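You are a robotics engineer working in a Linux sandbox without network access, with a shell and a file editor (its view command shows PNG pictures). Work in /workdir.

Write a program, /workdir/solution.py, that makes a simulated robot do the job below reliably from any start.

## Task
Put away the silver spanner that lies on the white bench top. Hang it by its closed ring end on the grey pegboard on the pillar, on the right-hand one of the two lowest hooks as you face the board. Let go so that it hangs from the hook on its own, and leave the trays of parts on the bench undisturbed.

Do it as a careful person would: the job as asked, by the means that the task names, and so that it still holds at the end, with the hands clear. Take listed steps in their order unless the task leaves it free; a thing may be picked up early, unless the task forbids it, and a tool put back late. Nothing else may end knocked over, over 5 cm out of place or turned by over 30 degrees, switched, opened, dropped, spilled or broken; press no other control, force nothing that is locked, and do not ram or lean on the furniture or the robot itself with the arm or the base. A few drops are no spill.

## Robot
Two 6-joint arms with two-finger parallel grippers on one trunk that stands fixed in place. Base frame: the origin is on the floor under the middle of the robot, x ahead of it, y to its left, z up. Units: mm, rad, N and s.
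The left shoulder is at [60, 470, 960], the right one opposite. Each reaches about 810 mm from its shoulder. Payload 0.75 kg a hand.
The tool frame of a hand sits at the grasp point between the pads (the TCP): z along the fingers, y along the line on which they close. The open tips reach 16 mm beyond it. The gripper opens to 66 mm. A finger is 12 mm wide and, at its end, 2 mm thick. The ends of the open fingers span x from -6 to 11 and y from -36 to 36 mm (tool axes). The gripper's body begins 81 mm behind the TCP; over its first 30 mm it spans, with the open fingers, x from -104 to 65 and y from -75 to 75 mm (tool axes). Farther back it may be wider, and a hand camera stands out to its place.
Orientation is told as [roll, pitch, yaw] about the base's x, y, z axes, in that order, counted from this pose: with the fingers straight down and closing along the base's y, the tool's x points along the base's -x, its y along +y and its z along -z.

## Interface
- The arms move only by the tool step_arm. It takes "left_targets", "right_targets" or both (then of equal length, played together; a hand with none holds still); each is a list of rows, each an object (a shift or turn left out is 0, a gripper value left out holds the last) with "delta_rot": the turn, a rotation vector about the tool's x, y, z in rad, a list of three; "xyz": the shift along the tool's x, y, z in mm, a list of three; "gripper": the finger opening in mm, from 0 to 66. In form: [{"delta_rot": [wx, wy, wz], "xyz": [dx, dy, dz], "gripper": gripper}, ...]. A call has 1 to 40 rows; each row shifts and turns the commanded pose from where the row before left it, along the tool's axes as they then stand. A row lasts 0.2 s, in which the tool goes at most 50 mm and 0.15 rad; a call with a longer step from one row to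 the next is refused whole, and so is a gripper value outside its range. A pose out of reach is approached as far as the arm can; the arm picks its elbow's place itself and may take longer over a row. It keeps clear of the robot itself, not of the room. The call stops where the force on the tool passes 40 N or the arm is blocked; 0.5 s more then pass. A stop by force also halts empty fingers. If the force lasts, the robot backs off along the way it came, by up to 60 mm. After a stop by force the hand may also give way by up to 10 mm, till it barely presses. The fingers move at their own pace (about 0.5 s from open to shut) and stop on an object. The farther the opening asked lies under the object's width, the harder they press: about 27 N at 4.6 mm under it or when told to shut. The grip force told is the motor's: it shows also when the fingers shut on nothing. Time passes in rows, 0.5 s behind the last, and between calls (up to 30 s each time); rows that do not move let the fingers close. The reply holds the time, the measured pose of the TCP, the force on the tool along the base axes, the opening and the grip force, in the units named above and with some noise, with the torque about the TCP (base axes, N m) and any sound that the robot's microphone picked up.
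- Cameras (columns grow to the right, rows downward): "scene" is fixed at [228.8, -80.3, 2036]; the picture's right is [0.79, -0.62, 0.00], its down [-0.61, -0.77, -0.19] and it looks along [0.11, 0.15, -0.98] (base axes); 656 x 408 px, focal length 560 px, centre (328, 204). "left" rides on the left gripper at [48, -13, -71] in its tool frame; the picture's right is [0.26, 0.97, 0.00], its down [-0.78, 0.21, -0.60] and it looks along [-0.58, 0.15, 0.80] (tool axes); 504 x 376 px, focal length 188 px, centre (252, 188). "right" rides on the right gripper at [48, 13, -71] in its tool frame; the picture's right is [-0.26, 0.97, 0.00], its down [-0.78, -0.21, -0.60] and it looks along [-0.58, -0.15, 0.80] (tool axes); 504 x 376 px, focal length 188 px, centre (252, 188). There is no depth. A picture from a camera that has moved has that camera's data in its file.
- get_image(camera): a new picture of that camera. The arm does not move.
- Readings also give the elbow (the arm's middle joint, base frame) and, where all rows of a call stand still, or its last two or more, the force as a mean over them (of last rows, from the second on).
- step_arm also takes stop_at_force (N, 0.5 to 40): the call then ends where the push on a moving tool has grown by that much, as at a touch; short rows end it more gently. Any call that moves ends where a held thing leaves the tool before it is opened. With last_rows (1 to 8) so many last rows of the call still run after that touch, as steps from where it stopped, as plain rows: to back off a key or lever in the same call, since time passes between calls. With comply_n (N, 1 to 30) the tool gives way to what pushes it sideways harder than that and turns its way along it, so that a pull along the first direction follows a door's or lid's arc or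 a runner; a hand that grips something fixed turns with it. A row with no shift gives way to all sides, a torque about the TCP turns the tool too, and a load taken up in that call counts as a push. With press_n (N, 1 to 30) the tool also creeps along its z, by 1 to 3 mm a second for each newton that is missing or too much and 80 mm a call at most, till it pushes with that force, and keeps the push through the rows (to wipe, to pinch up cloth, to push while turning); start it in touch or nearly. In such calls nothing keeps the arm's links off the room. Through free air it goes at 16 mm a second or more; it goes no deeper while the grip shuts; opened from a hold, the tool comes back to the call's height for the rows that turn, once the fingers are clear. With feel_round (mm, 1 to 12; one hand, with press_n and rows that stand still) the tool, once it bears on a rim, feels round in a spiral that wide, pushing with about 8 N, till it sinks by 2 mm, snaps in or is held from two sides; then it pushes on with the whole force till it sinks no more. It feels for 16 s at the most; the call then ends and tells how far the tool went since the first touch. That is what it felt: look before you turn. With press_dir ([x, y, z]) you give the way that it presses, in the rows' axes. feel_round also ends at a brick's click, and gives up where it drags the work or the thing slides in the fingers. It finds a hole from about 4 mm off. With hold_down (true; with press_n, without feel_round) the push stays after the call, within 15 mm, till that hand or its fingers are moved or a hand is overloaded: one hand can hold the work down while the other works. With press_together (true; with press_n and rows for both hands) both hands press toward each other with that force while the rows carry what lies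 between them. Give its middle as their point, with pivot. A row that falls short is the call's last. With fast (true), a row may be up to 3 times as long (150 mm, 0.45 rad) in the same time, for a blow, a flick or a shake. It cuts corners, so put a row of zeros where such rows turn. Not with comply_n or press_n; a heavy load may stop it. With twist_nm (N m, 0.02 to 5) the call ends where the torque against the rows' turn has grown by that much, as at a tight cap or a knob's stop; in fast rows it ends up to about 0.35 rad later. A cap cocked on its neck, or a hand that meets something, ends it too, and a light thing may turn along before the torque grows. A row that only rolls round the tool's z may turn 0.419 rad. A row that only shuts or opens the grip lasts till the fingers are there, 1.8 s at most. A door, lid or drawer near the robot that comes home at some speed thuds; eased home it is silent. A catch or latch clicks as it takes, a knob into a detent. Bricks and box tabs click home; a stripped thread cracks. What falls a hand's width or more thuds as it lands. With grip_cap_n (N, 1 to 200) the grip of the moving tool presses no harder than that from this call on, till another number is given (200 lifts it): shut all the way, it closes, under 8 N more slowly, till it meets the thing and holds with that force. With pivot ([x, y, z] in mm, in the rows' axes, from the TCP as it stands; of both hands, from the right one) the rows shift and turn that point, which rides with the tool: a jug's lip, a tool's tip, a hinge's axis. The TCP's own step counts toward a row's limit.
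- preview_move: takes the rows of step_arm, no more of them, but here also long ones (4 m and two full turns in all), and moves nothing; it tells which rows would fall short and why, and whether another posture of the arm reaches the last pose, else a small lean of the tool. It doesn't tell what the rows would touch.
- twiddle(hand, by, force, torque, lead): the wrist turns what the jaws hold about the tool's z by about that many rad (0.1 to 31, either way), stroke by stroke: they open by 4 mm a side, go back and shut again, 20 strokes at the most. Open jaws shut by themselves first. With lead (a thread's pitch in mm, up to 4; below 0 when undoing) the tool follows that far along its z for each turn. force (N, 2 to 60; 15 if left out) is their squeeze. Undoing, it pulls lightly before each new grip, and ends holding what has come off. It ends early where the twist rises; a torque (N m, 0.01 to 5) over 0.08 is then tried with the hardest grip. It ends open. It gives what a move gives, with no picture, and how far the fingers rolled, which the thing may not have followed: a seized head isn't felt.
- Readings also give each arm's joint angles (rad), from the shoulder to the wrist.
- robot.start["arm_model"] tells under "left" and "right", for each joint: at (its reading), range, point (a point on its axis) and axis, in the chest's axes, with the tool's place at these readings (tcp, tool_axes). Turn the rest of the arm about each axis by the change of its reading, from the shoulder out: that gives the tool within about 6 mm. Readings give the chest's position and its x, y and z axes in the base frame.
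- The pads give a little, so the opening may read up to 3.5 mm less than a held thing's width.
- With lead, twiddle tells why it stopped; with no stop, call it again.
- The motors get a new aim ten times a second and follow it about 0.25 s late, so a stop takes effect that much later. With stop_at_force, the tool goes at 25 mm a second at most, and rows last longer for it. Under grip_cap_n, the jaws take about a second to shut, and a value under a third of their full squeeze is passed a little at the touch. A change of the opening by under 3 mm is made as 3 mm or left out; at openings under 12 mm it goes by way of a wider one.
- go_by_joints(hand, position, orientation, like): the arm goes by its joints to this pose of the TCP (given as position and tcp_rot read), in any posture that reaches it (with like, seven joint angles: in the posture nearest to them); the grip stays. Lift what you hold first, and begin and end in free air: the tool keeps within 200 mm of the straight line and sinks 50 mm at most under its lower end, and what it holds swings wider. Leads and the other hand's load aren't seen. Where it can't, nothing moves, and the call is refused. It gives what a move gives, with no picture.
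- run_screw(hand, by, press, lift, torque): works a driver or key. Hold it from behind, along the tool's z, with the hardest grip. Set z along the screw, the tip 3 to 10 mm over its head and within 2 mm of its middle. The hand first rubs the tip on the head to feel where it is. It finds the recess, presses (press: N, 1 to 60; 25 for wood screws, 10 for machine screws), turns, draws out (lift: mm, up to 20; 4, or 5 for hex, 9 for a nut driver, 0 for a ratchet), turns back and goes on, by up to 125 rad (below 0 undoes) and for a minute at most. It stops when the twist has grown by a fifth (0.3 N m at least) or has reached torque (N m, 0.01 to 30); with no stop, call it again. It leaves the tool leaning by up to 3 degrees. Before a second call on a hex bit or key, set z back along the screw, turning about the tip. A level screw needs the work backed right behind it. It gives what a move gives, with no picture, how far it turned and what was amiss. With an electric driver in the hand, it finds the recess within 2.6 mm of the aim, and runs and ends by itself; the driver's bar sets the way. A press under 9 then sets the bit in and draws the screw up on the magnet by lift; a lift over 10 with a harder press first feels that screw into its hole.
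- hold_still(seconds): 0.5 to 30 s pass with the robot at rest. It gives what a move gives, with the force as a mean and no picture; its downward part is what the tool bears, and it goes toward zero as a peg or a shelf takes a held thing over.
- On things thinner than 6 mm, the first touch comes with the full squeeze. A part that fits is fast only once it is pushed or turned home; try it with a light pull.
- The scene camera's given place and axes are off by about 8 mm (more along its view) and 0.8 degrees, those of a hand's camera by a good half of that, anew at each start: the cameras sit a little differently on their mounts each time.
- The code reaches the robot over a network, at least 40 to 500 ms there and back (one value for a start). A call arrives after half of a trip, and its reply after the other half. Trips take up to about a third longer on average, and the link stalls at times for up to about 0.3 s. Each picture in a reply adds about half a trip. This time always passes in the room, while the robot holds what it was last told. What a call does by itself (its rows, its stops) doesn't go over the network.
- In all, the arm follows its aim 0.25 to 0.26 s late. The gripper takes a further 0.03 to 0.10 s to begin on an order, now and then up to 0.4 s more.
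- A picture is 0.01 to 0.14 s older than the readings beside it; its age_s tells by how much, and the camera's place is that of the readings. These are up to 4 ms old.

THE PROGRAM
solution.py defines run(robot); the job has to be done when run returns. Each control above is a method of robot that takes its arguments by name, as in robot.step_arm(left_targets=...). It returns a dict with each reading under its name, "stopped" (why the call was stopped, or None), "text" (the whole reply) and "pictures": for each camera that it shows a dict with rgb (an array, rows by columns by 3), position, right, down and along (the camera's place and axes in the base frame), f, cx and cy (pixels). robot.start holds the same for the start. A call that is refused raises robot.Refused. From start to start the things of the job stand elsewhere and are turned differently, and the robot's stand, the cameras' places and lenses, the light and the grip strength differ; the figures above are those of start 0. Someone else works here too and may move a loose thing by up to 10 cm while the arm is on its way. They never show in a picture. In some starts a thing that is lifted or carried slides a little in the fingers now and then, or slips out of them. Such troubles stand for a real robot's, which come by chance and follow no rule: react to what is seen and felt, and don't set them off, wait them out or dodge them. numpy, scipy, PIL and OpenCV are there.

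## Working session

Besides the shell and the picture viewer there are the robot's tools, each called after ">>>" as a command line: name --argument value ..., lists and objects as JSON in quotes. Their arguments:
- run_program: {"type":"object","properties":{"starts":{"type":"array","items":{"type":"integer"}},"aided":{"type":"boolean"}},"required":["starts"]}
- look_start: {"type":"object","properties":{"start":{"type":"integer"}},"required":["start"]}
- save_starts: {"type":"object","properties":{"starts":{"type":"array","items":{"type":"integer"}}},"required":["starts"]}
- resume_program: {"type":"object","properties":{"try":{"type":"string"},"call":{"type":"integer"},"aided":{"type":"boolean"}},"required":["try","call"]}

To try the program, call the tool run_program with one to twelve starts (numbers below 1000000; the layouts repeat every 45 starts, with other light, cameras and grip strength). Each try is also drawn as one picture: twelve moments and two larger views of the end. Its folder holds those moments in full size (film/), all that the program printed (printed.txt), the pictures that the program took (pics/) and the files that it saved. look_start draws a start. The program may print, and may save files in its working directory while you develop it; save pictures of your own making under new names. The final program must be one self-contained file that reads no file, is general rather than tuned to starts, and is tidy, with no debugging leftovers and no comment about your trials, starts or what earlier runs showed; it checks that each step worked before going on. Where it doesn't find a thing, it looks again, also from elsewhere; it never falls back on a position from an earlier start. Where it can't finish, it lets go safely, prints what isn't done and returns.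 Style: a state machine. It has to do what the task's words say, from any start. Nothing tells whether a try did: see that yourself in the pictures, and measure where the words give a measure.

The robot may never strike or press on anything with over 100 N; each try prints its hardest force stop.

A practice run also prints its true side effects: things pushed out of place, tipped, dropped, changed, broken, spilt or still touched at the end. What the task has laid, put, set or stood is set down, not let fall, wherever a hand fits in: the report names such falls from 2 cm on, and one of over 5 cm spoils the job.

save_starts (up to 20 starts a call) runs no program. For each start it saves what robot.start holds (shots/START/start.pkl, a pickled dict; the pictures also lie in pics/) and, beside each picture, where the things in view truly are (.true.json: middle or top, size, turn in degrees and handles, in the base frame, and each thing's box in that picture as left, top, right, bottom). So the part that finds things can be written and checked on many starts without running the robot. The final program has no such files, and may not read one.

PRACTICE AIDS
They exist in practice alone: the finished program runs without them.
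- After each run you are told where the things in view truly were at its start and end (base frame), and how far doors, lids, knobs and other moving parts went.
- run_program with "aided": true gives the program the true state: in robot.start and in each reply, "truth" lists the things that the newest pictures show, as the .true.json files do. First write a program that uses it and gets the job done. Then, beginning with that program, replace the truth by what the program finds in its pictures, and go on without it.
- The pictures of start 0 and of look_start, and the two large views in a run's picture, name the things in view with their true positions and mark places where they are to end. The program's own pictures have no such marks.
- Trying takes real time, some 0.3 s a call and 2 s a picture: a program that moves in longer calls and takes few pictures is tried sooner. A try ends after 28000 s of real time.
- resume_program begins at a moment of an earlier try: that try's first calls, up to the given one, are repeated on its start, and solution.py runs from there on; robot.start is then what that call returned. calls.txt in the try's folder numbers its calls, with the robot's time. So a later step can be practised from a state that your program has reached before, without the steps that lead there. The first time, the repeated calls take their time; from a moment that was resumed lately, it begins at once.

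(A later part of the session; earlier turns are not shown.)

View /workdir/v/h.png

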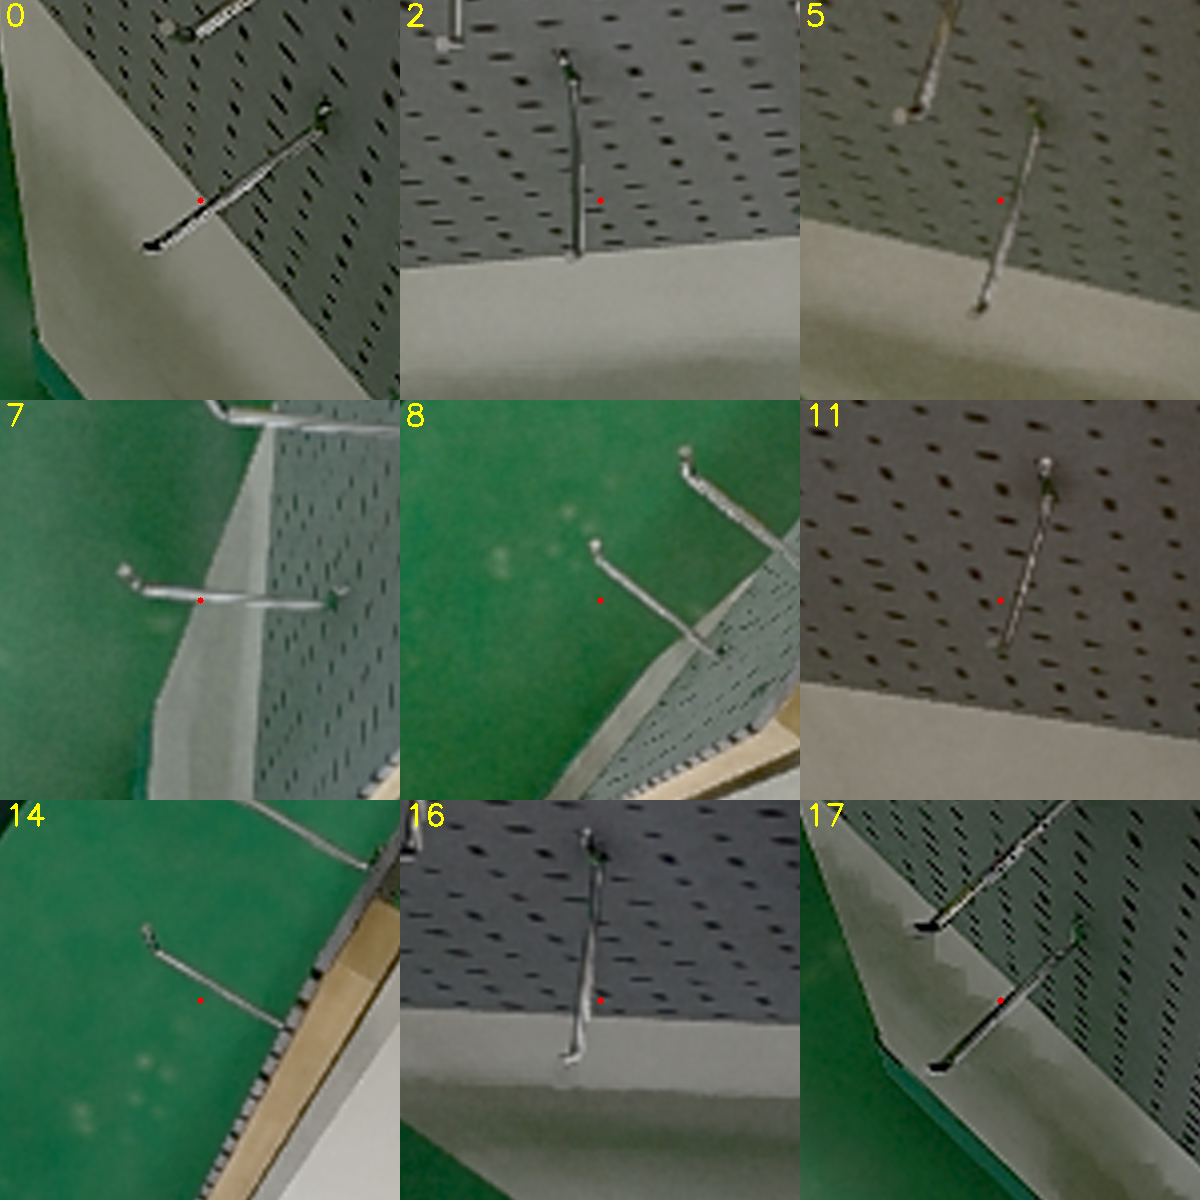

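```bash
cd /workdir; cat > tools_c.py <<'E'
import pickle,json,numpy as np,cv2
from scipy.spatial.transform import Rotation as Ro
R0=np.diag([-1.,1,-1])
for h in ['right','left']:
  ims=[]
  for s in range(12):
    d=pickle.load(open(f'shots/{s}/start.pkl','rb'))
    p=d['pictures'][h]
    R=Ro.from_euler('xyz',d[h+'_tcp_rot']).as_matrix()@R0
    if s<4: print(h,s,(R.T@(p['position']-d[h+'_position'])).round(1),(R.T@p['along']).round(3),(R.T@p['right']).round(3))
    im=(255*(p['rgb'][:,:,::-1]/255.)**0.6).astype(np.uint8)
    cv2.putText(im,str(s),(5,25),0,1,(0,255,255),2)
    ims.append(im)
  cv2.imwrite(f'v/{h}.png',np.vstack([np.hstack(ims[i*3:i*3+3]) for i in range(2)]))
E
python3 tools_c.py
```

```text
right 0 [ 48.3  13.6 -70.8] [-0.575 -0.15   0.804] [-0.255  0.967 -0.002]
right 1 [ 47.6  12.3 -70.8] [-0.576 -0.151  0.803] [-0.254  0.967 -0.   ]
right 2 [ 47.4  13.9 -70.8] [-0.576 -0.152  0.803] [-0.255  0.967 -0.   ]
right 3 [ 48.7  13.4 -70.5] [-0.576 -0.152  0.803] [-0.256  0.967 -0.001]
left 0 [ 48.9 -12.8 -70.3] [-0.576  0.156  0.803] [ 0.258  0.966 -0.003]
left 1 [ 47.2 -12.9 -70.2] [-0.576  0.155  0.802] [ 0.257  0.966 -0.002]
left 2 [ 48.5 -11.8 -70.2] [-0.575  0.153  0.804] [ 0.257  0.966 -0.   ]
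left 3 [ 48.8 -13.6 -70. ] [-0.577  0.153  0.803] [ 0.257  0.966 -0.   ]
```

View /workdir/v/right.png

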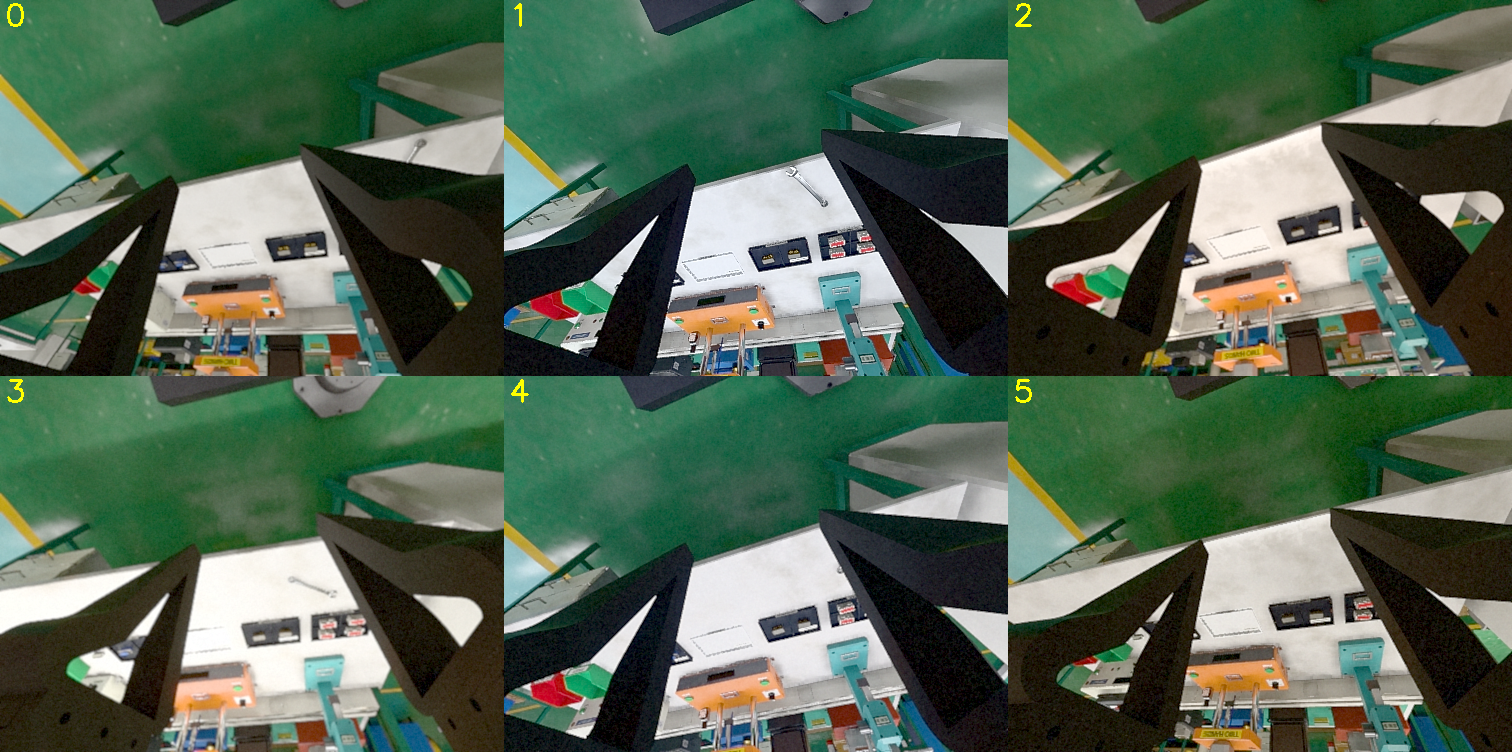

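```bash
mkdir -p /workdir/dev; cd /workdir; cat > dev/base.py <<'E'
import numpy as np, cv2, pickle
from scipy.spatial.transform import Rotation as Rot
R_DOWN=np.diag([-1.,1,-1])
def unit(v):
    v=np.asarray(v,float); return v/np.linalg.norm(v)
def rotv(v): return Rot.from_rotvec(np.asarray(v,float)).as_matrix()
def rvec(R): return Rot.from_matrix(R).as_rotvec()
def from_rpy(r): return Rot.from_euler('xyz',r).as_matrix()@R_DOWN
def to_rpy(R):
    import warnings
    with warnings.catch_warnings():
        warnings.simplefilter('ignore')
        return Rot.from_matrix(R@R_DOWN).as_euler('xyz')
def frame(z,x):
    z=unit(z); x=np.asarray(x,float); x=unit(x-z*(x@z)); return np.column_stack([x,np.cross(z,x),z])
def proj(p,X):
    d=np.asarray(X,float)-p['position']; z=d@p['along']
    return np.stack([p['cx']+p['f']*(d@p['right'])/z,p['cy']+p['f']*(d@p['down'])/z],-1)
class Kin:
    def __init__(s,start,hand):
        m=start['arm_model'][hand]
        s.at=np.array(m['at']); s.axis=np.array(m['axis']); s.point=np.array(m['point'])+start['chest position']
        s.range=np.array(m['range']); s.tcp=np.array(m['tcp'])+start['chest position']
        s.R=Rot.from_matrix(np.array(m['tool_axes']).T).as_matrix()
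    def fk(s,q,full=False):
        R=np.eye(3); t=np.zeros(3); ax=[];pt=[]
        for i in range(7):
            ax.append(R@s.axis[i]); pt.append(R@s.point[i]+t)
            Ri=rotv(s.axis[i]*(q[i]-s.at[i]))
            t=t+R@(s.point[i]-Ri@s.point[i]); R=R@Ri
        if full: return R@s.tcp+t,R@s.R,np.array(ax),np.array(pt)
        return R@s.tcp+t,R@s.R
    def ik(s,p,R,q0,n=60):
        q=np.array(q0,float)
        for _ in range(n):
            P,Q,ax,pt=s.fk(q,True)
            e=np.r_[(p-P)/200,rvec(R@Q.T)]
            if np.abs(e).max()<1e-4: return q
            J=np.vstack([np.cross(ax,P-pt).T/200,ax.T])
            dq=J.T@np.linalg.solve(J@J.T+1e-4*np.eye(6),e)
            q=q+dq/max(1,np.abs(dq).max()/0.4)
        return None
E
cat > dev/ex1.py <<'E'
LOG=[]
def run(robot):
    st=robot.start
    print(st.keys()); print(st['truth'])
    things={t['name']:t for t in (st['truth']['things'] if isinstance(st['truth'],dict) else st['truth'])}
    hook=np.array(things['bottom right pegboard hook']['top']); sp=things['spanner']
    def go(h,p,R):
        try:
            r=robot.go_by_joints(hand=h,position=[float(x) for x in p],orientation=[float(x) for x in to_rpy(R)])
        except robot.Refused as e:
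            print('refused',e); return None
        print('go',h,np.round(p),'->',r[h+'_position'],np.degrees(rvec(from_rpy(r[h+'_tcp_rot'])@R.T)).round(1),r[h+'_joint angles'],r[h+'_ft_force'],r['t'],r['stopped'])
        return r
    def pic(h,tag):
        r=robot.get_image(camera=h); LOG.append((tag,r)); return r
    r=robot.step_arm(left_targets=[{'gripper':0}],right_targets=[{'gripper':0}]); print(r['text'],r['pictures'].keys())
    r=pic('left','closed'); print(r.keys(), r['text']); pic('right','closed')
    r=robot.step_arm(left_targets=[{'gripper':66}],right_targets=[{'gripper':66}])
    Rb=frame([1,0,0],[0,0,1])
    go('left',[hook[0]-200,hook[1]+200,1200],Rb); pic('left','far0')
    for d,dy,dz in [(200,0,-40),(120,0,-40),(70,0,-45),(70,40,-45),(70,-40,-45),(70,0,0),(70,0,-80)]:
        go('left',hook+[-d,dy,dz],Rb); pic('left',f'h{d}_{dy}_{dz}')
    pic('scene','s')
    go('left',hook+[-200,100,-40],Rb)
    c=np.array(sp['centre'])
    for h in (200,120,60):
        go('right',c+[0,0,h],frame([0.25,0.12,-1],[-1,-0.4,0])); pic('right',f's{h}')
    go('right',c+[0,0,200],frame([0.25,0.12,-1],[-1,-0.4,0]))
    go('right',hook+[-10,-200,0],frame([0,1,0],[0,0,1])); pic('right','side')
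    go('right',hook+[-20,-100,-20],frame([0.1,1,0],[0,0,1])); pic('right','side2')
    pic('scene','s2')
    pickle.dump(LOG,open('log.pkl','wb'))
E
cat dev/base.py dev/ex1.py > solution.py
```

```text
(no output)
```

>>> run_program --starts '[0]' --aided true

```text
start 0: the program ran to its end; ended at 36 s after 34 calls; force stops 0; side effects: none; picture: runs/004_start0/film.png
truly, at the start (base frame, mm): spanner middle [593.0, -192.0, 804.0], turned -20.0 degrees; bottom right pegboard hook top [429.0, 141.0, 1227.0], turned -90.0 degrees
truly, at the end (base frame, mm): spanner middle [593.0, -192.0, 804.0], turned -20.0 degrees; bottom right pegboard hook top [429.0, 141.0, 1227.0], turned -90.0 degrees; machine fan switch middle [682.0, -10.0, 1255.0], turned to -0.0 degrees (shut 0.0, open 90.0); aisle fan switch middle [778.0, -10.0, 1255.0], turned to 0.0 degrees (shut 0.0, open 90.0)
truly, parts that move: machine fan switch turns from 0 (shut) to 90 (open) degrees: -0 at the start, -0 to -0 on the way, -0 at the end; aisle fan switch turns from 0 (shut) to 90 (open) degrees: 0 at the start, 0 to 0 on the way, 0 at the end
ol's z of: [2.967, -2.967]
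right joints allow a turn about the tool's z of: [2.967, -2.967]
chest position: [-0.0, -0.1, 960.1]
chest axes: [[1.0, 0.0, 0.0], [0.0, 1.0, 0.0], [0.0, 0.0, 1.0]] dict_keys([])
dict_keys(['stopped', 'text', 'taken', 'truth', 'pictures']) taken
go left [ 229.  341. 1200.] -> [228.8, 339.1, 1197.4] [0.3 0.4 0.6] [1.799, -0.759, 0.0, 2.395, -1.548, 1.808, -1.508] [-2.2, -9.2, 6.2] 6.7 None
go left [ 229.  141. 1187.] -> [228.0, 143.2, 1182.8] [ 1.   0.2 -0.1] [1.669, -0.068, 0.0, 1.909, -1.543, 1.662, -1.318] [-0.4, 14.6, -5.4] 9.1 None
go left [ 309.  141. 1187.] -> [306.5, 142.6, 1180.2] [0.9 0.8 0.1] [1.429, -0.058, 0.0, 1.899, -1.595, 1.433, -1.316] [-3.3, 14.1, -4.9] 10.8 None
go left [ 359.  141. 1182.] -> [356.8, 142.5, 1174.3] [0.9 0.9 0. ] [1.283, -0.019, 0.0, 1.873, -1.639, 1.292, -1.297] [-5.8, 14.5, -4.0] 12.5 None
go left [ 359.  181. 1182.] -> [360.4, 174.0, 1170.2] [1.5 1.2 0. ] [1.243, -0.108, 0.0, 1.984, -1.653, 1.255, -1.279] [3.5, -15.7, 2.0] 14.3 None
go left [ 359.  101. 1182.] -> [359.7, 102.3, 1175.5] [ 0.8  0.6 -0.2] [1.306, 0.103, 0.0, 1.721, -1.63, 1.309, -1.326] [-3.2, 16.2, -4.7] 16.2 None
go left [ 359.  141. 1227.] -> [360.7, 132.0, 1213.7] [1.4 0.7 0. ] [1.281, -0.012, 0.0, 1.731, -1.602, 1.281, -1.445] [2.6, -16.6, 3.9] 17.9 None
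go left [ 359.  141. 1147.] -> [358.6, 139.4, 1146.5] [-0.2  0.8 -0.3] [1.279, 0.017, 0.0, 1.929, -1.67, 1.292, -1.182] [0.7, -2.5, 7.0] 19.7 None
go left [ 229.  241. 1187.] -> [229.5, 235.0, 1182.6] [ 0.7 -0.   0.1] [1.698, -0.368, 0.0, 2.204, -1.538, 1.696, -1.316] [0.7, -13.3, 3.2] 22.2 None
go right [ 593. -192. 1004.] -> [591.9, -193.4, 995.2] [-0.5  1.3 -0. ] [0.482, 0.805, 0.0, 0.552, -0.007, 1.539, 0.103] [-29.9, -15.8, -10.8] 24.6 None
go right [ 593. -192.  924.] -> [590.2, -193.6, 892.5] [-1.6  3.1  0.1] [0.483, 0.812, 0.0, 0.876, -0.009, 1.244, 0.105] [30.9, 15.1, 1.0] 26.5 None
go right [ 593. -192.  864.] -> [591.6, -192.2, 860.2] [-0.3  0.8  0.1] [0.483, 0.808, 0.0, 1.0, -0.009, 1.079, 0.106] [6.5, 3.4, 6.0] 28.2 None
go right [ 593. -192. 1004.] -> [592.4, -193.2, 992.4] [-0.6  1.2 -0.2] [0.483, 0.806, 0.0, 0.557, -0.009, 1.531, 0.108] [-27.8, -14.4, -9.3] 30.3 None
go right [ 419.  -59. 1227.] -> [428.6, -54.6, 1203.4] [-1.7  1.5 -0. ] [0.529, 0.237, 0.0, 1.426, 1.59, 1.044, 1.506] [18.5, 9.9, 3.5] 33.1 None
go right [ 409.   41. 1207.] -> [409.5, 40.7, 1196.5] [-1.1  0.5  0.4] [0.754, 0.339, 0.0, 1.309, 1.628, 0.726, 1.485] [-12.7, -13.3, -4.9] 35.0 None
```

```bash
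cd /workdir; ls runs/004_start0 runs/004_start0/pics | head -70 | tr '\n' ' '; head -c 3500 runs/004_start0/printed.txt; cat runs/004_start0/calls.txt | head -8
cat > dev/mont.py <<'E'
import sys,cv2,numpy as np,glob
def mont(files,out,cols=3,g=0.7,scale=1):
    ims=[]
    for f in files:
        im=cv2.imread(f) if isinstance(f,str) else f
        im=(255*(im/255.)**g).astype(np.uint8)
        if scale!=1: im=cv2.resize(im,None,fx=scale,fy=scale,interpolation=cv2.INTER_CUBIC if scale>1 else cv2.INTER_AREA)
        if isinstance(f,str): cv2.putText(im,f.split('/')[-1][:-4],(5,15),0,.5,(0,255,255),1)
        ims.append(im)
    H=max(i.shape[0] for i in ims);W=max(i.shape[1] for i in ims)
    ims=[np.pad(i,((0,H-i.shape[0]),(0,W-i.shape[1]),(0,0))) for i in ims]
    while len(ims)%cols: ims.append(np.zeros((H,W,3),np.uint8))
    cv2.imwrite(out,np.vstack([np.hstack(ims[i:i+cols]) for i in range(0,len(ims),cols)]))
if __name__=='__main__':
    mont(sys.argv[3:],'v/m.png',int(sys.argv[1]),scale=float(sys.argv[2]))
E
python3 dev/mont.py 3 1 $(ls runs/004_start0/pics/*left.png | tail -9)
```

```text
runs/004_start0: calls.txt film film.png log.pkl pics printed.txt solution.py  runs/004_start0/pics: 000_left.json 000_left.png 000_right.json 000_right.png 000_scene.json 000_scene.png 002_left.json 002_left.png 003_right.json 003_right.png 007_left.json 007_left.png 009_left.json 009_left.png 011_left.json 011_left.png 014_left.json 014_left.png 016_left.json 016_left.png 018_left.json 018_left.png 021_left.json 021_left.png 023_left.json 023_left.png 024_scene.json 024_scene.png 027_right.json 027_right.png 030_right.json 030_right.png 032_right.json 032_right.png 036_right.json 036_right.png 038_right.json 038_right.png 039_scene.json 039_scene.png dict_keys(['stopped', 'text',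 't', 'left_position', 'left_tcp_rot', 'left_ft_force', 'left_ft_torque', 'left_gripper_width', 'left_grip_force', 'left_joint angles', 'left_elbow', 'right_position', 'right_tcp_rot', 'right_ft_force', 'right_ft_torque', 'right_gripper_width', 'right_grip_force', 'right_joint angles', 'right_elbow', 'chest position', 'chest axes', 'truth', 'pictures', 'arm_model'])
[{'name': 'spanner', 'centre': [593.0, -192.0, 804.0], 'size': [174.0, 30.0, 9.0], 'yaw': -20.0, 'tilt': 1, 'foot_top_z': [798.0, 809.0], 'handles': [[593.0, -193.0, 804.0]]}, {'name': 'bottom right pegboard hook', 'top': [429.0, 141.0, 1227.0], 'size': [6.0, 42.0], 'yaw': -90.0}]
t: 1.3
left_position: [300.3, 470.2, 1157.6]
left_tcp_rot: [-0.002, 0.009, -0.002]
left_ft_force: [-1.8, 0.2, -0.4]
left_mean force: [-1.54, 0.9, -0.85]
left_ft_torque: [-0.08, 0.09, -0.07]
left_gripper_width: 0.0
left_grip_force: 21.5
left_joint angles: [-0.002, -0.337, 0.0, 1.587, 0.002, 1.901, -0.003]
left_elbow: [17.1, 470.0, 1262.9]
right_position: [300.3, -469.9, 1158.4]
right_tcp_rot: [0.002, 0.005, 0.003]
right_ft_force: [-0.5, 0.0, -1.0]
right_mean force: [-1.54, 0.48, -0.99]
right_ft_torque: [-0.1, 0.07, 0.01]
right_gripper_width: 0.0
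right_grip_force: 21.1
right_joint angles: [-0.002, -0.337, 0.0, 1.585, 0.003, 1.901, -0.003]
right_elbow: [16.9, -470.2, 1262.9]
left joints allow a turn about the tool's z of: [2.967, -2.967]
right joints allow a turn about the tool's z of: [2.967, -2.967]
chest position: [-0.0, -0.1, 960.1]
chest axes: [[1.0, 0.0, 0.0], [0.0, 1.0, 0.0], [0.0, 0.0, 1.0]] dict_keys([])
dict_keys(['stopped', 'text', 'taken', 'truth', 'pictures']) taken
go left [ 229.  341. 1200.] -> [228.8, 339.1, 1197.4] [0.3 0.4 0.6] [1.799, -0.759, 0.0, 2.395, -1.548, 1.808, -1.508] [-2.2, -9.2, 6.2] 6.7 None
go left [ 229.  141. 1187.] -> [228.0, 143.2, 1182.8] [ 1.   0.2 -0.1] [1.669, -0.068, 0.0, 1.909, -1.543, 1.662, -1.318] [-0.4, 14.6, -5.4] 9.1 None
go left [ 309.  141. 1187.] -> [306.5, 142.6, 1180.2] [0.9 0.8 0.1] [1.429, -0.058, 0.0, 1.899, -1.595, 1.433, -1.316] [-3.3, 14.1, -4.9] 10.8 None
go left [ 359.  141. 1182.] -> [356.8, 142.5, 1174.3] [0.9 0.9 0. ] [1.283, -0.019, 0.0, 1.873, -1.639, 1.292, -1.297] [-5.8, 14.5, -4.0] 12.5 None
go left [ 359.  181. 1182.] -> [360.4, 174.0, 1170.2] [1.5 1.2 0. ] [1.243, -0.108, 0.0, 1.984, -1.653, 1.255, -1.279] [3.5, -15.7, 2.0] 14.3 None
go left [ 359.  101. 1182.] -> [359.7, 102.3, 1175.5] [ 0.8  0.6 -0.2] [1.306, 0.103, 0.0, 1.721, -1.63, 1.309, -1.326] [-3.2, 16.2, -4.7] 16.2 None
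go left [ 359.  141. 1227.] -> [360.7, 132.0, 1213.7] [1.4 0.7 0. ] [1.281, -0.012, 0.0, 1.731, -1.602, 1.281, -1.445] [2.6, -16.6, 3.9] 17.9 None
go left [ 359.  141. 1147.] -> [358.6, 139.4, 1146.5] [-0.2  0.8 -0.3] [1.279, 0.017, 0.0, 1.929, -1.67, 1.292, -1.182] [0.7, -2.5, 7.0] 19.7 None
go left [ 229.  241. 1187.] -> [229.5, 235.0, 1182.6] [ 0.7 -0.   0.1] [1.698, -0.368, 0.0, 2.204, -1.538, 1.696, -1.316] [0.7, -13.3, 3.2] 22.2 None
go right [ 593. -192. 1004.] -> [591.9, -193.4, 995.2] [-0.5  1.3 -0. ] [0.482, 0.805, 0.0, 0.552, -0.007, 1.539, 0.103] [-29.9, -15.8, -10.8] 24.6 None
go right [ 593. -192.  924.] -> [590.2, -193.6, 892.5] [-1.6  3.1  0.1] [0.483, 0.812, 0.0, 0.876, -0.009, 1.244, 0.105] [30.9, 15.1, 1.0] 26.5 None
go right [ 593. -192.  864.] -> [591.6, -192.2, 860.2] [-0.3  0.8  0.1] [0.483, 0.808, 0.0, 1.0, -0.009, 1.079, 0.106] [6.5, 3.4, 6.0] 28.2 None
go right [ 593. -192. 1004.] -> [592.4, -193.2, 991 1.3 s step_arm
2 1.6 s get_image
3 2.1 s get_image
4 3.7 s step_arm
5 6.7 s go_by_joints
6 7.0 s get_image
7 9.1 s go_by_joints
8 9.4 s get_image
```

View /workdir/v/m.png

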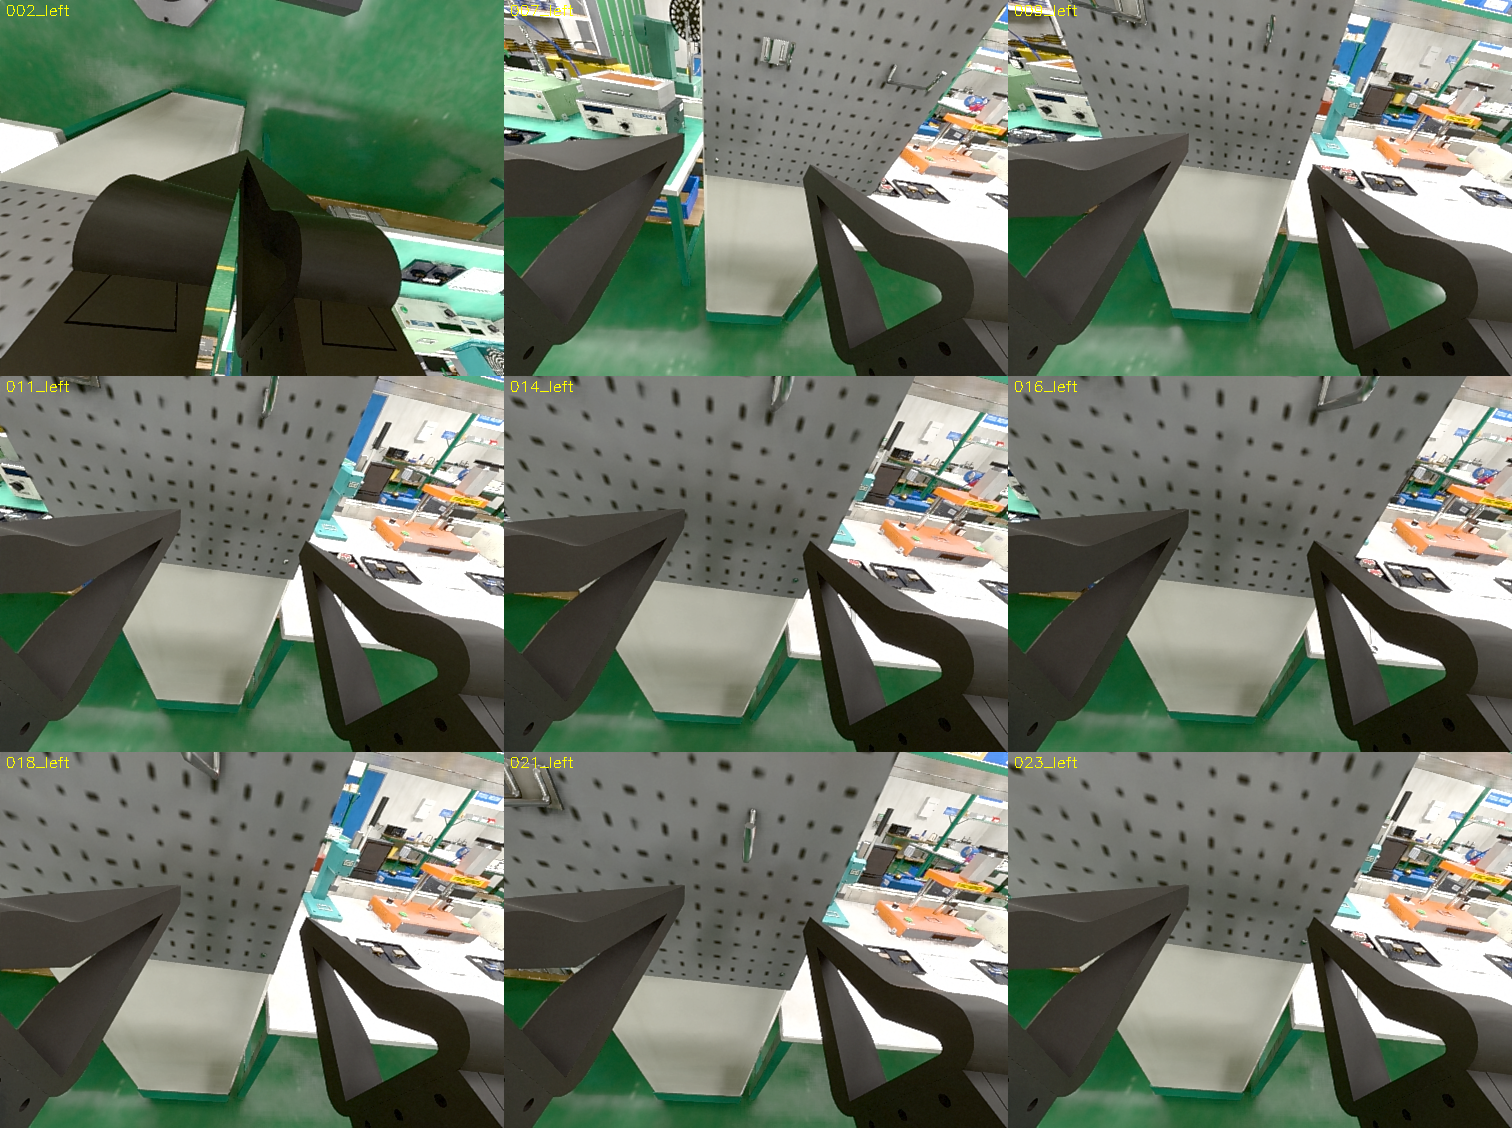

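```bash
cd /workdir; python3 dev/mont.py 3 1 $(ls runs/004_start0/pics/*right.png | tail -6)
```

```text
(no output)
```

View /workdir/v/m.png

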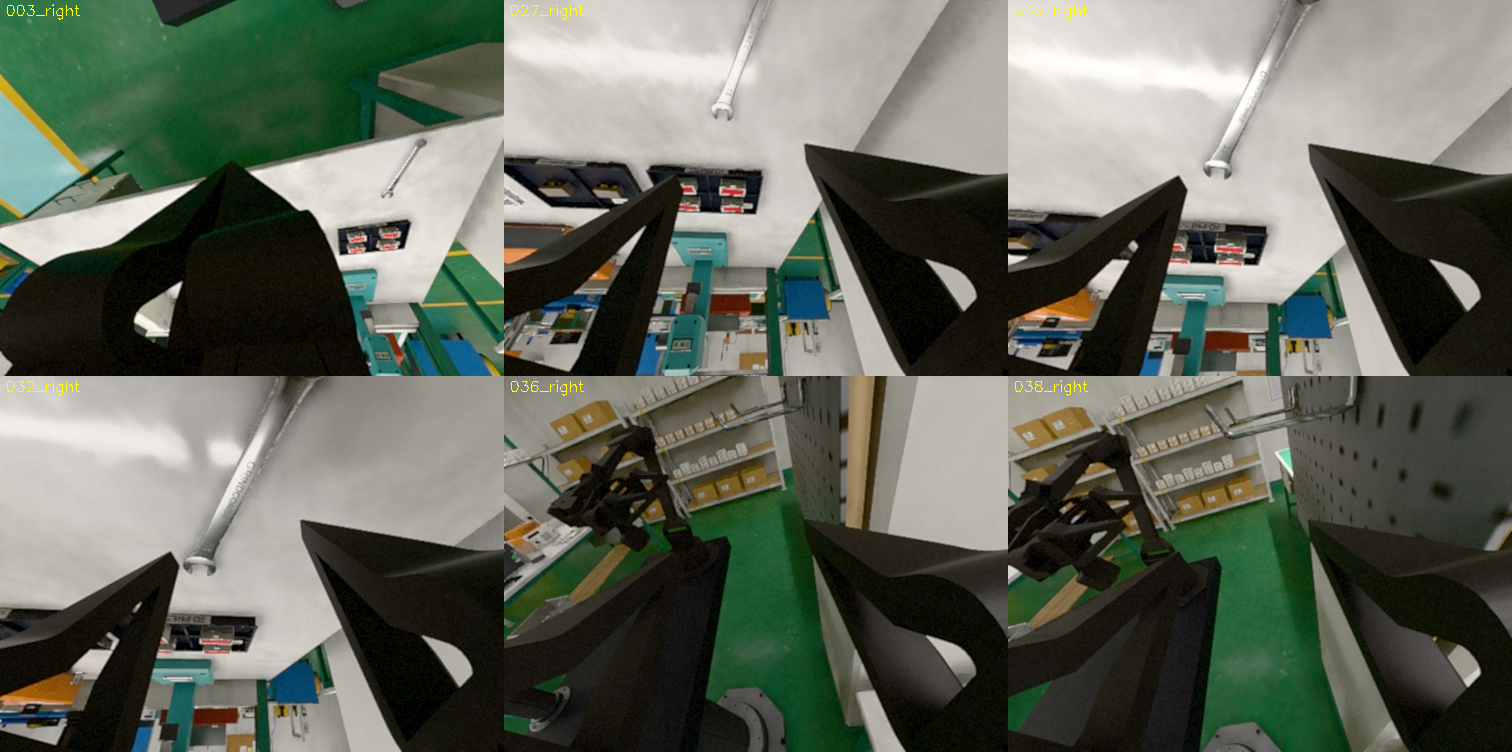

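View /workdir/runs/004_start0/film.png

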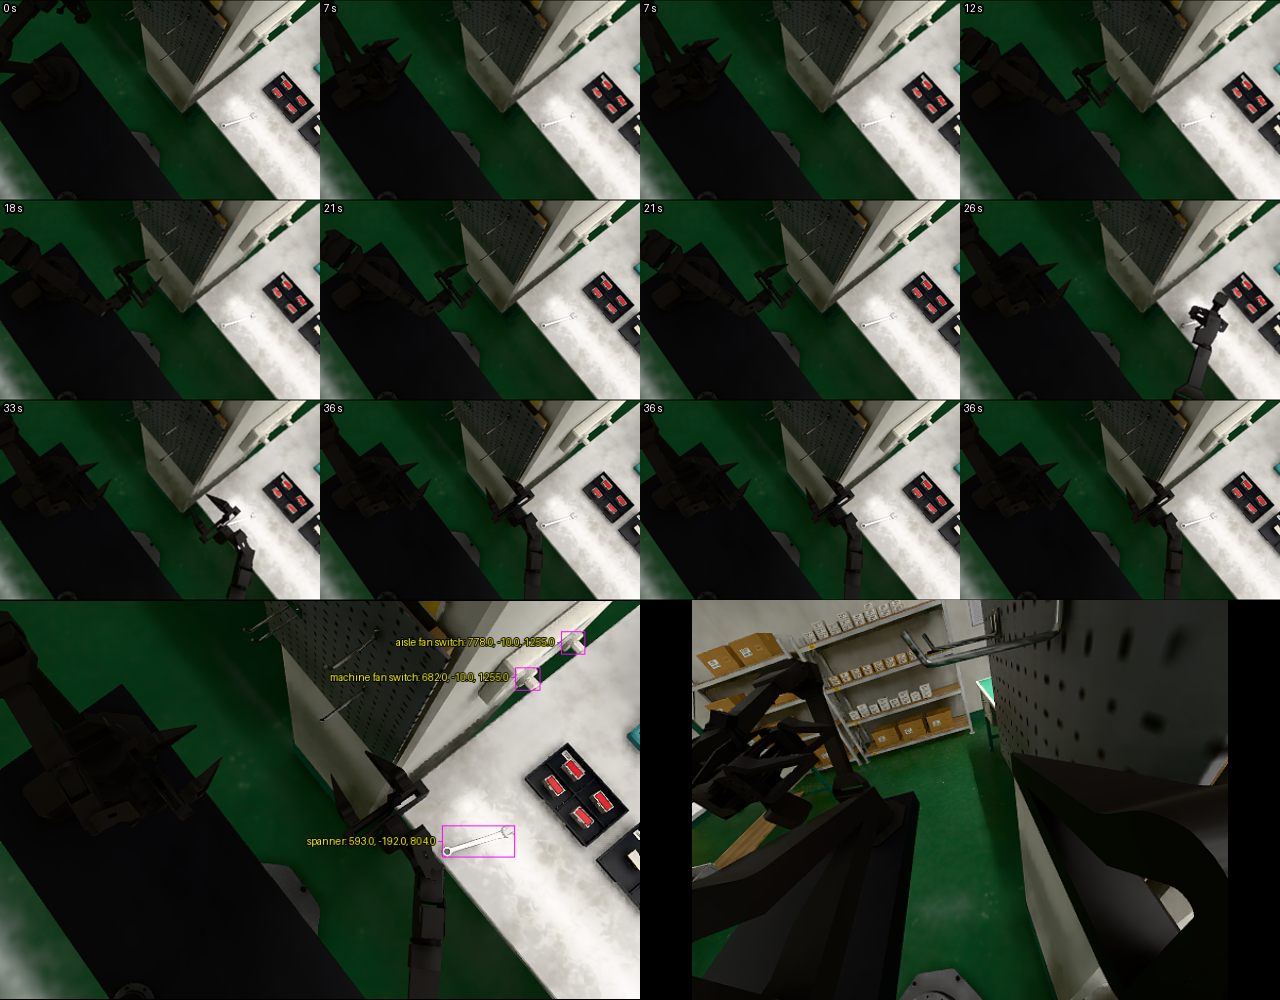

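```bash
cd /workdir; cat >> dev/base.py <<'E'
CAM={'left':(np.array([48.,-13,-71]),np.array([0.257,0.966,0]),np.array([-0.576,0.154,0.803])),
     'right':(np.array([48.,13,-71]),np.array([-0.255,0.967,0]),np.array([-0.576,-0.151,0.803]))}
def cam_axes(h):
    _,r,a=CAM[h]; a=unit(a); r=unit(r-a*(r@a)); return np.column_stack([r,np.cross(a,r),a])
def look_pose(h,eye,at,down):
    a=unit(np.asarray(at,float)-eye); d=np.asarray(down,float); d=unit(d-a*(d@a))
    R=np.column_stack([np.cross(d,a),d,a])@cam_axes(h).T
    return np.asarray(eye,float)-R@CAM[h][0],R
class Dev:
    def __init__(s,robot):
        s.robot=robot; s.log=[]; s.cmd={}; s.last=robot.start
        for h in('left','right'): s.cmd[h]=s.meas(h)
    def meas(s,h): return np.array(s.last[h+'_position']),from_rpy(s.last[h+'_tcp_rot'])
    def rep(s,tag,h):
        r=s.last;p,R=s.cmd[h];P,Q=s.meas(h)
        print(tag,h,np.round(p),'err',(P-p).round(1),np.degrees(rvec(Q@R.T)).round(1),r[h+'_joint angles'],r[h+'_ft_force'],r[h+'_gripper_width'],r['t'],r['stopped'])
        s.log.append((tag,h,p,R,{k:v for k,v in r.items() if k!='pictures'}))
    def go(s,h,p,R,**k):
        try: s.last=s.robot.go_by_joints(hand=h,position=[float(x) for x in p],orientation=[float(x) for x in to_rpy(R)],**k)
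        except s.robot.Refused as e:
            print('refused',e); return False
        s.cmd[h]=(np.array(p,float),R); s.rep('go',h); return True
    def move(s,h,p,R=None,step=30,turn=0.12,wait=0,grip=None,**k):
        p0,R0=s.cmd[h]; R=R0 if R is None else R; p=np.array(p,float)
        w=rvec(R0.T@R); n=int(max(1,np.ceil(np.linalg.norm(p-p0)/step),np.ceil(np.linalg.norm(w)/turn)))
        rows=[]
        for i in range(n):
            Ri=R0@rotv(w*i/n)
            rows.append({'xyz':(Ri.T@(p-p0)/n).tolist(),'delta_rot':(w/n).tolist()})
        if grip is not None: rows[0]['gripper']=grip
        rows+=[{'xyz':[0,0,0]}]*wait
        for i in range(0,len(rows),40): s.last=s.robot.step_arm(**{h+'_targets':rows[i:i+40]},**k)
        s.cmd[h]=(p,R); s.rep('mv',h)
    def pic(s,h,tag):
        r=s.robot.get_image(camera=h); s.log.append((tag,h,r['pictures'][h],{k:v for k,v in s.last.items() if k!='pictures'},r.get('truth'))); return r['pictures'][h]
    def save(s): pickle.dump(s.log,open('log.pkl','wb'))
E
cat > dev/ex2.py <<'E'
def run(robot):
    st=robot.start; D=Dev(robot)
    things={t['name']:t for t in st['truth']}
    hook=np.array(things['bottom right pegboard hook']['top']); sp=things['spanner']
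    Rb=frame([1,0,0],[0,0,1])
    D.go('left',[hook[0]-200,hook[1]+200,1200],Rb)
    for e,a in [((-230,100,30),(60,100,-60)),((-150,30,0),(60,30,-50)),((-120,0,0),(60,0,-50)),((-110,0,50),(30,0,-30)),((-110,50,10),(30,0,-50)),((-100,-50,10),(30,0,-50)),((-90,80,10),(0,0,-50)),((-110,0,-30),(30,0,-30))]:
        p,R=look_pose('left',hook+e,hook+a,[0,0,-1])
        if p[0]>hook[0]-45: print('near',p-hook)
        D.move('left',p,R); D.pic('left','b')
    # fine steps
    D.move('left',hook+[-100,0,-40],Rb)
    for ax in range(3):
        for sg in (1,-1):
            for i in range(5):
                d=np.zeros(3); d[ax]=3*sg
                D.move('left',D.cmd['left'][0]+d)
    D.move('left',hook+[-200,100,-40],Rb)
    c=np.array(sp['centre'])
    D.go('right',c+[-100,-50,250],frame([0.25,0.12,-1],[-1,-0.4,0]))
    for e,a,dn in [((-30,0,250),(-30,0,0),(1,.4,0)),((0,0,150),(0,0,0),(1,.4,0)),((-20,0,130),(0,0,0),(.35,1,0))]:
        p,R=look_pose('right',c+e,c+a,dn)
        D.move('right',p,R); D.pic('right','s')
    D.move('right',c+[0,0,150],frame([0.25,0.12,-1],[-1,-0.4,0]))
    for i in range(6): D.move('right',D.cmd['right'][0]+[0,0,-15],step=5)
    D.pic('right','s')
    for i in range(3): D.move('right',D.cmd['right'][0]+[0,0,30],step=10)
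    D.save()
E
cat dev/base.py dev/ex2.py > solution.py
```

```text
(no output)
```

>>> run_program --starts '[1]' --aided true

```text
start 1: the program ran to its end; ended at 84 s after 67 calls; force stops 1, the hardest at 40 N; side effects: none; picture: runs/005_start1/film.png
truly, at the start (base frame, mm): spanner middle [579.0, -403.0, 804.0], turned -152.0 degrees; bottom right pegboard hook top [429.0, 91.0, 1227.0], turned -90.0 degrees
truly, at the end (base frame, mm): spanner middle [579.0, -403.0, 804.0], turned -152.0 degrees; bottom right pegboard hook top [429.0, 91.0, 1227.0], turned -90.0 degrees; unlocked pin housing middle [811.0, -347.0, 815.0], turned -87.0 degrees; unpressed network jack middle [840.0, -493.0, 813.0], turned -94.0 degrees; unlocked pin housing middle [810.0, -253.0, 815.0], turned -94.0 degrees; parts tray middle [840.0, -300.0, 808.0], turned -90.0 degrees; parts tray middle [840.0, -540.0, 808.0], turned -90.0 degrees; unlocked pin housing middle [871.0, -348.0, 815.0], turned -94.0 degrees; unpressed network jack middle [841.0, -587.0, 813.0], turned -87.0 degrees; unlocked pin housing middle [870.0, -253.0, 815.0], turned -90.0 degrees
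truly, parts that move: machine fan switch turns from 0 (shut) to 90 (open) degrees: -0 at the start, -0 to -0 on the way, -0 at the end
 1.391, -1.354] [0.1, -1.5, 5.4] 66.0 55.3 None
mv left [ 229.  191. 1187.] err [ 1.3 -7.9 -8.4] [ 1.7  0.2 -0.1] [1.674, -0.194, 0.0, 2.058, -1.539, 1.665, -1.306] [0.9, -12.2, 2.3] 66.0 57.2 None
go right [ 479. -453. 1054.] err [-3.7  0.3 -4.9] [-0.3  1.1 -0.3] [-0.012, 0.04, 0.0, 1.581, 0.115, 1.299, -0.403] [-11.2, 0.0, -3.7] 66.0 58.9 None
mv right [ 547. -404.  967.] err [-12.4 -11.1  10.3] [  3.5 -10.4  -3.3] [0.148, 0.86, 0.0, 0.553, -0.096, 2.168, -0.468] [-36.3, -6.8, -13.1] 66.0 61.3 None
mv right [ 577. -404.  867.] err [-10.3  -7.6  55.4] [  4.1 -13.   -2.6] [0.148, 1.051, 0.0, 0.356, -0.099, 2.126, -0.478] [24.6, 4.4, 0.2] 66.0 63.8 stopped in row 4 (right hand): the force on the tool passed its limit at 40 N (the readings are from after the stop); the commanded pose is now the measured one
mv right [ 572. -405.  848.] err [-5.7 -6.8 58.8] [  3.8 -13.3  -3.6] [0.316, 0.635, 0.0, 1.232, -0.548, 1.386, -0.867] [20.9, 6.9, -1.7] 66.0 66.7 None
mv right [ 579. -403.  954.] err [-31.5 -13.   60.7] [  3.8 -13.7  -2.3] [0.054, 0.141, 0.0, 1.632, 0.18, 0.878, -0.37] [17.5, 0.5, 2.1] 66.0 70.5 None
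mv right [ 579. -403.  939.] err [-29.3 -13.2  72.2] [  4.3 -14.9  -2.8] [0.054, 0.14, 0.0, 1.653, 0.187, 0.836, -0.37] [7.2, 1.3, 5.0] 66.0 71.9 None
mv right [ 579. -403.  924.] err [-26.2 -12.8  79.9] [  4.3 -15.7  -2.8] [0.054, 0.148, 0.0, 1.67, 0.194, 0.796, -0.38] [0.9, -0.2, 6.4] 66.0 73.4 None
mv right [ 579. -403.  909.] err [-21.2 -12.8  80.7] [  4.1 -15.7  -2.9] [0.054, 0.176, 0.0, 1.682, 0.199, 0.757, -0.387] [1.8, -0.3, 6.5] 66.0 74.8 None
mv right [ 579. -403.  894.] err [-17.  -11.1  81.5] [  4.1 -15.8  -3. ] [0.058, 0.204, 0.0, 1.693, 0.206, 0.717, -0.394] [1.0, -0.2, 5.3] 66.0 76.3 None
mv right [ 579. -403.  879.] err [-13.  -10.3  81.8] [  4.2 -15.7  -2.9] [0.059, 0.232, 0.0, 1.703, 0.216, 0.679, -0.407] [1.8, 0.0, 6.3] 66.0 77.8 None
mv right [ 579. -403.  864.] err [-8.7 -9.7 83. ] [  4.2 -15.7  -2.9] [0.059, 0.264, 0.0, 1.709, 0.225, 0.644, -0.419] [2.0, -0.1, 7.0] 66.0 79.2 None
mv right [ 579. -403.  894.] err [-18.7  -9.6  57.3] [  4.1 -13.2  -2.7] [0.059, 0.244, 0.0, 1.707, 0.211, 0.709, -0.403] [0.9, -0.3, -8.2] 66.0 81.1 None
mv right [ 579. -403.  924.] err [-25.4 -10.1  56.2] [  4.1 -13.3  -2.5] [0.059, 0.192, 0.0, 1.679, 0.197, 0.787, -0.386] [0.9, 1.6, -8.6] 66.0 82.5 None
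mv right [ 579. -403.  954.] err [-32.6 -12.2  55.6] [  4.1 -13.3  -2.5] [0.054, 0.143, 0.0, 1.644, 0.187, 0.867, -0.368] [1.8, 1.5, -8.3] 66.0 84.0 None
```

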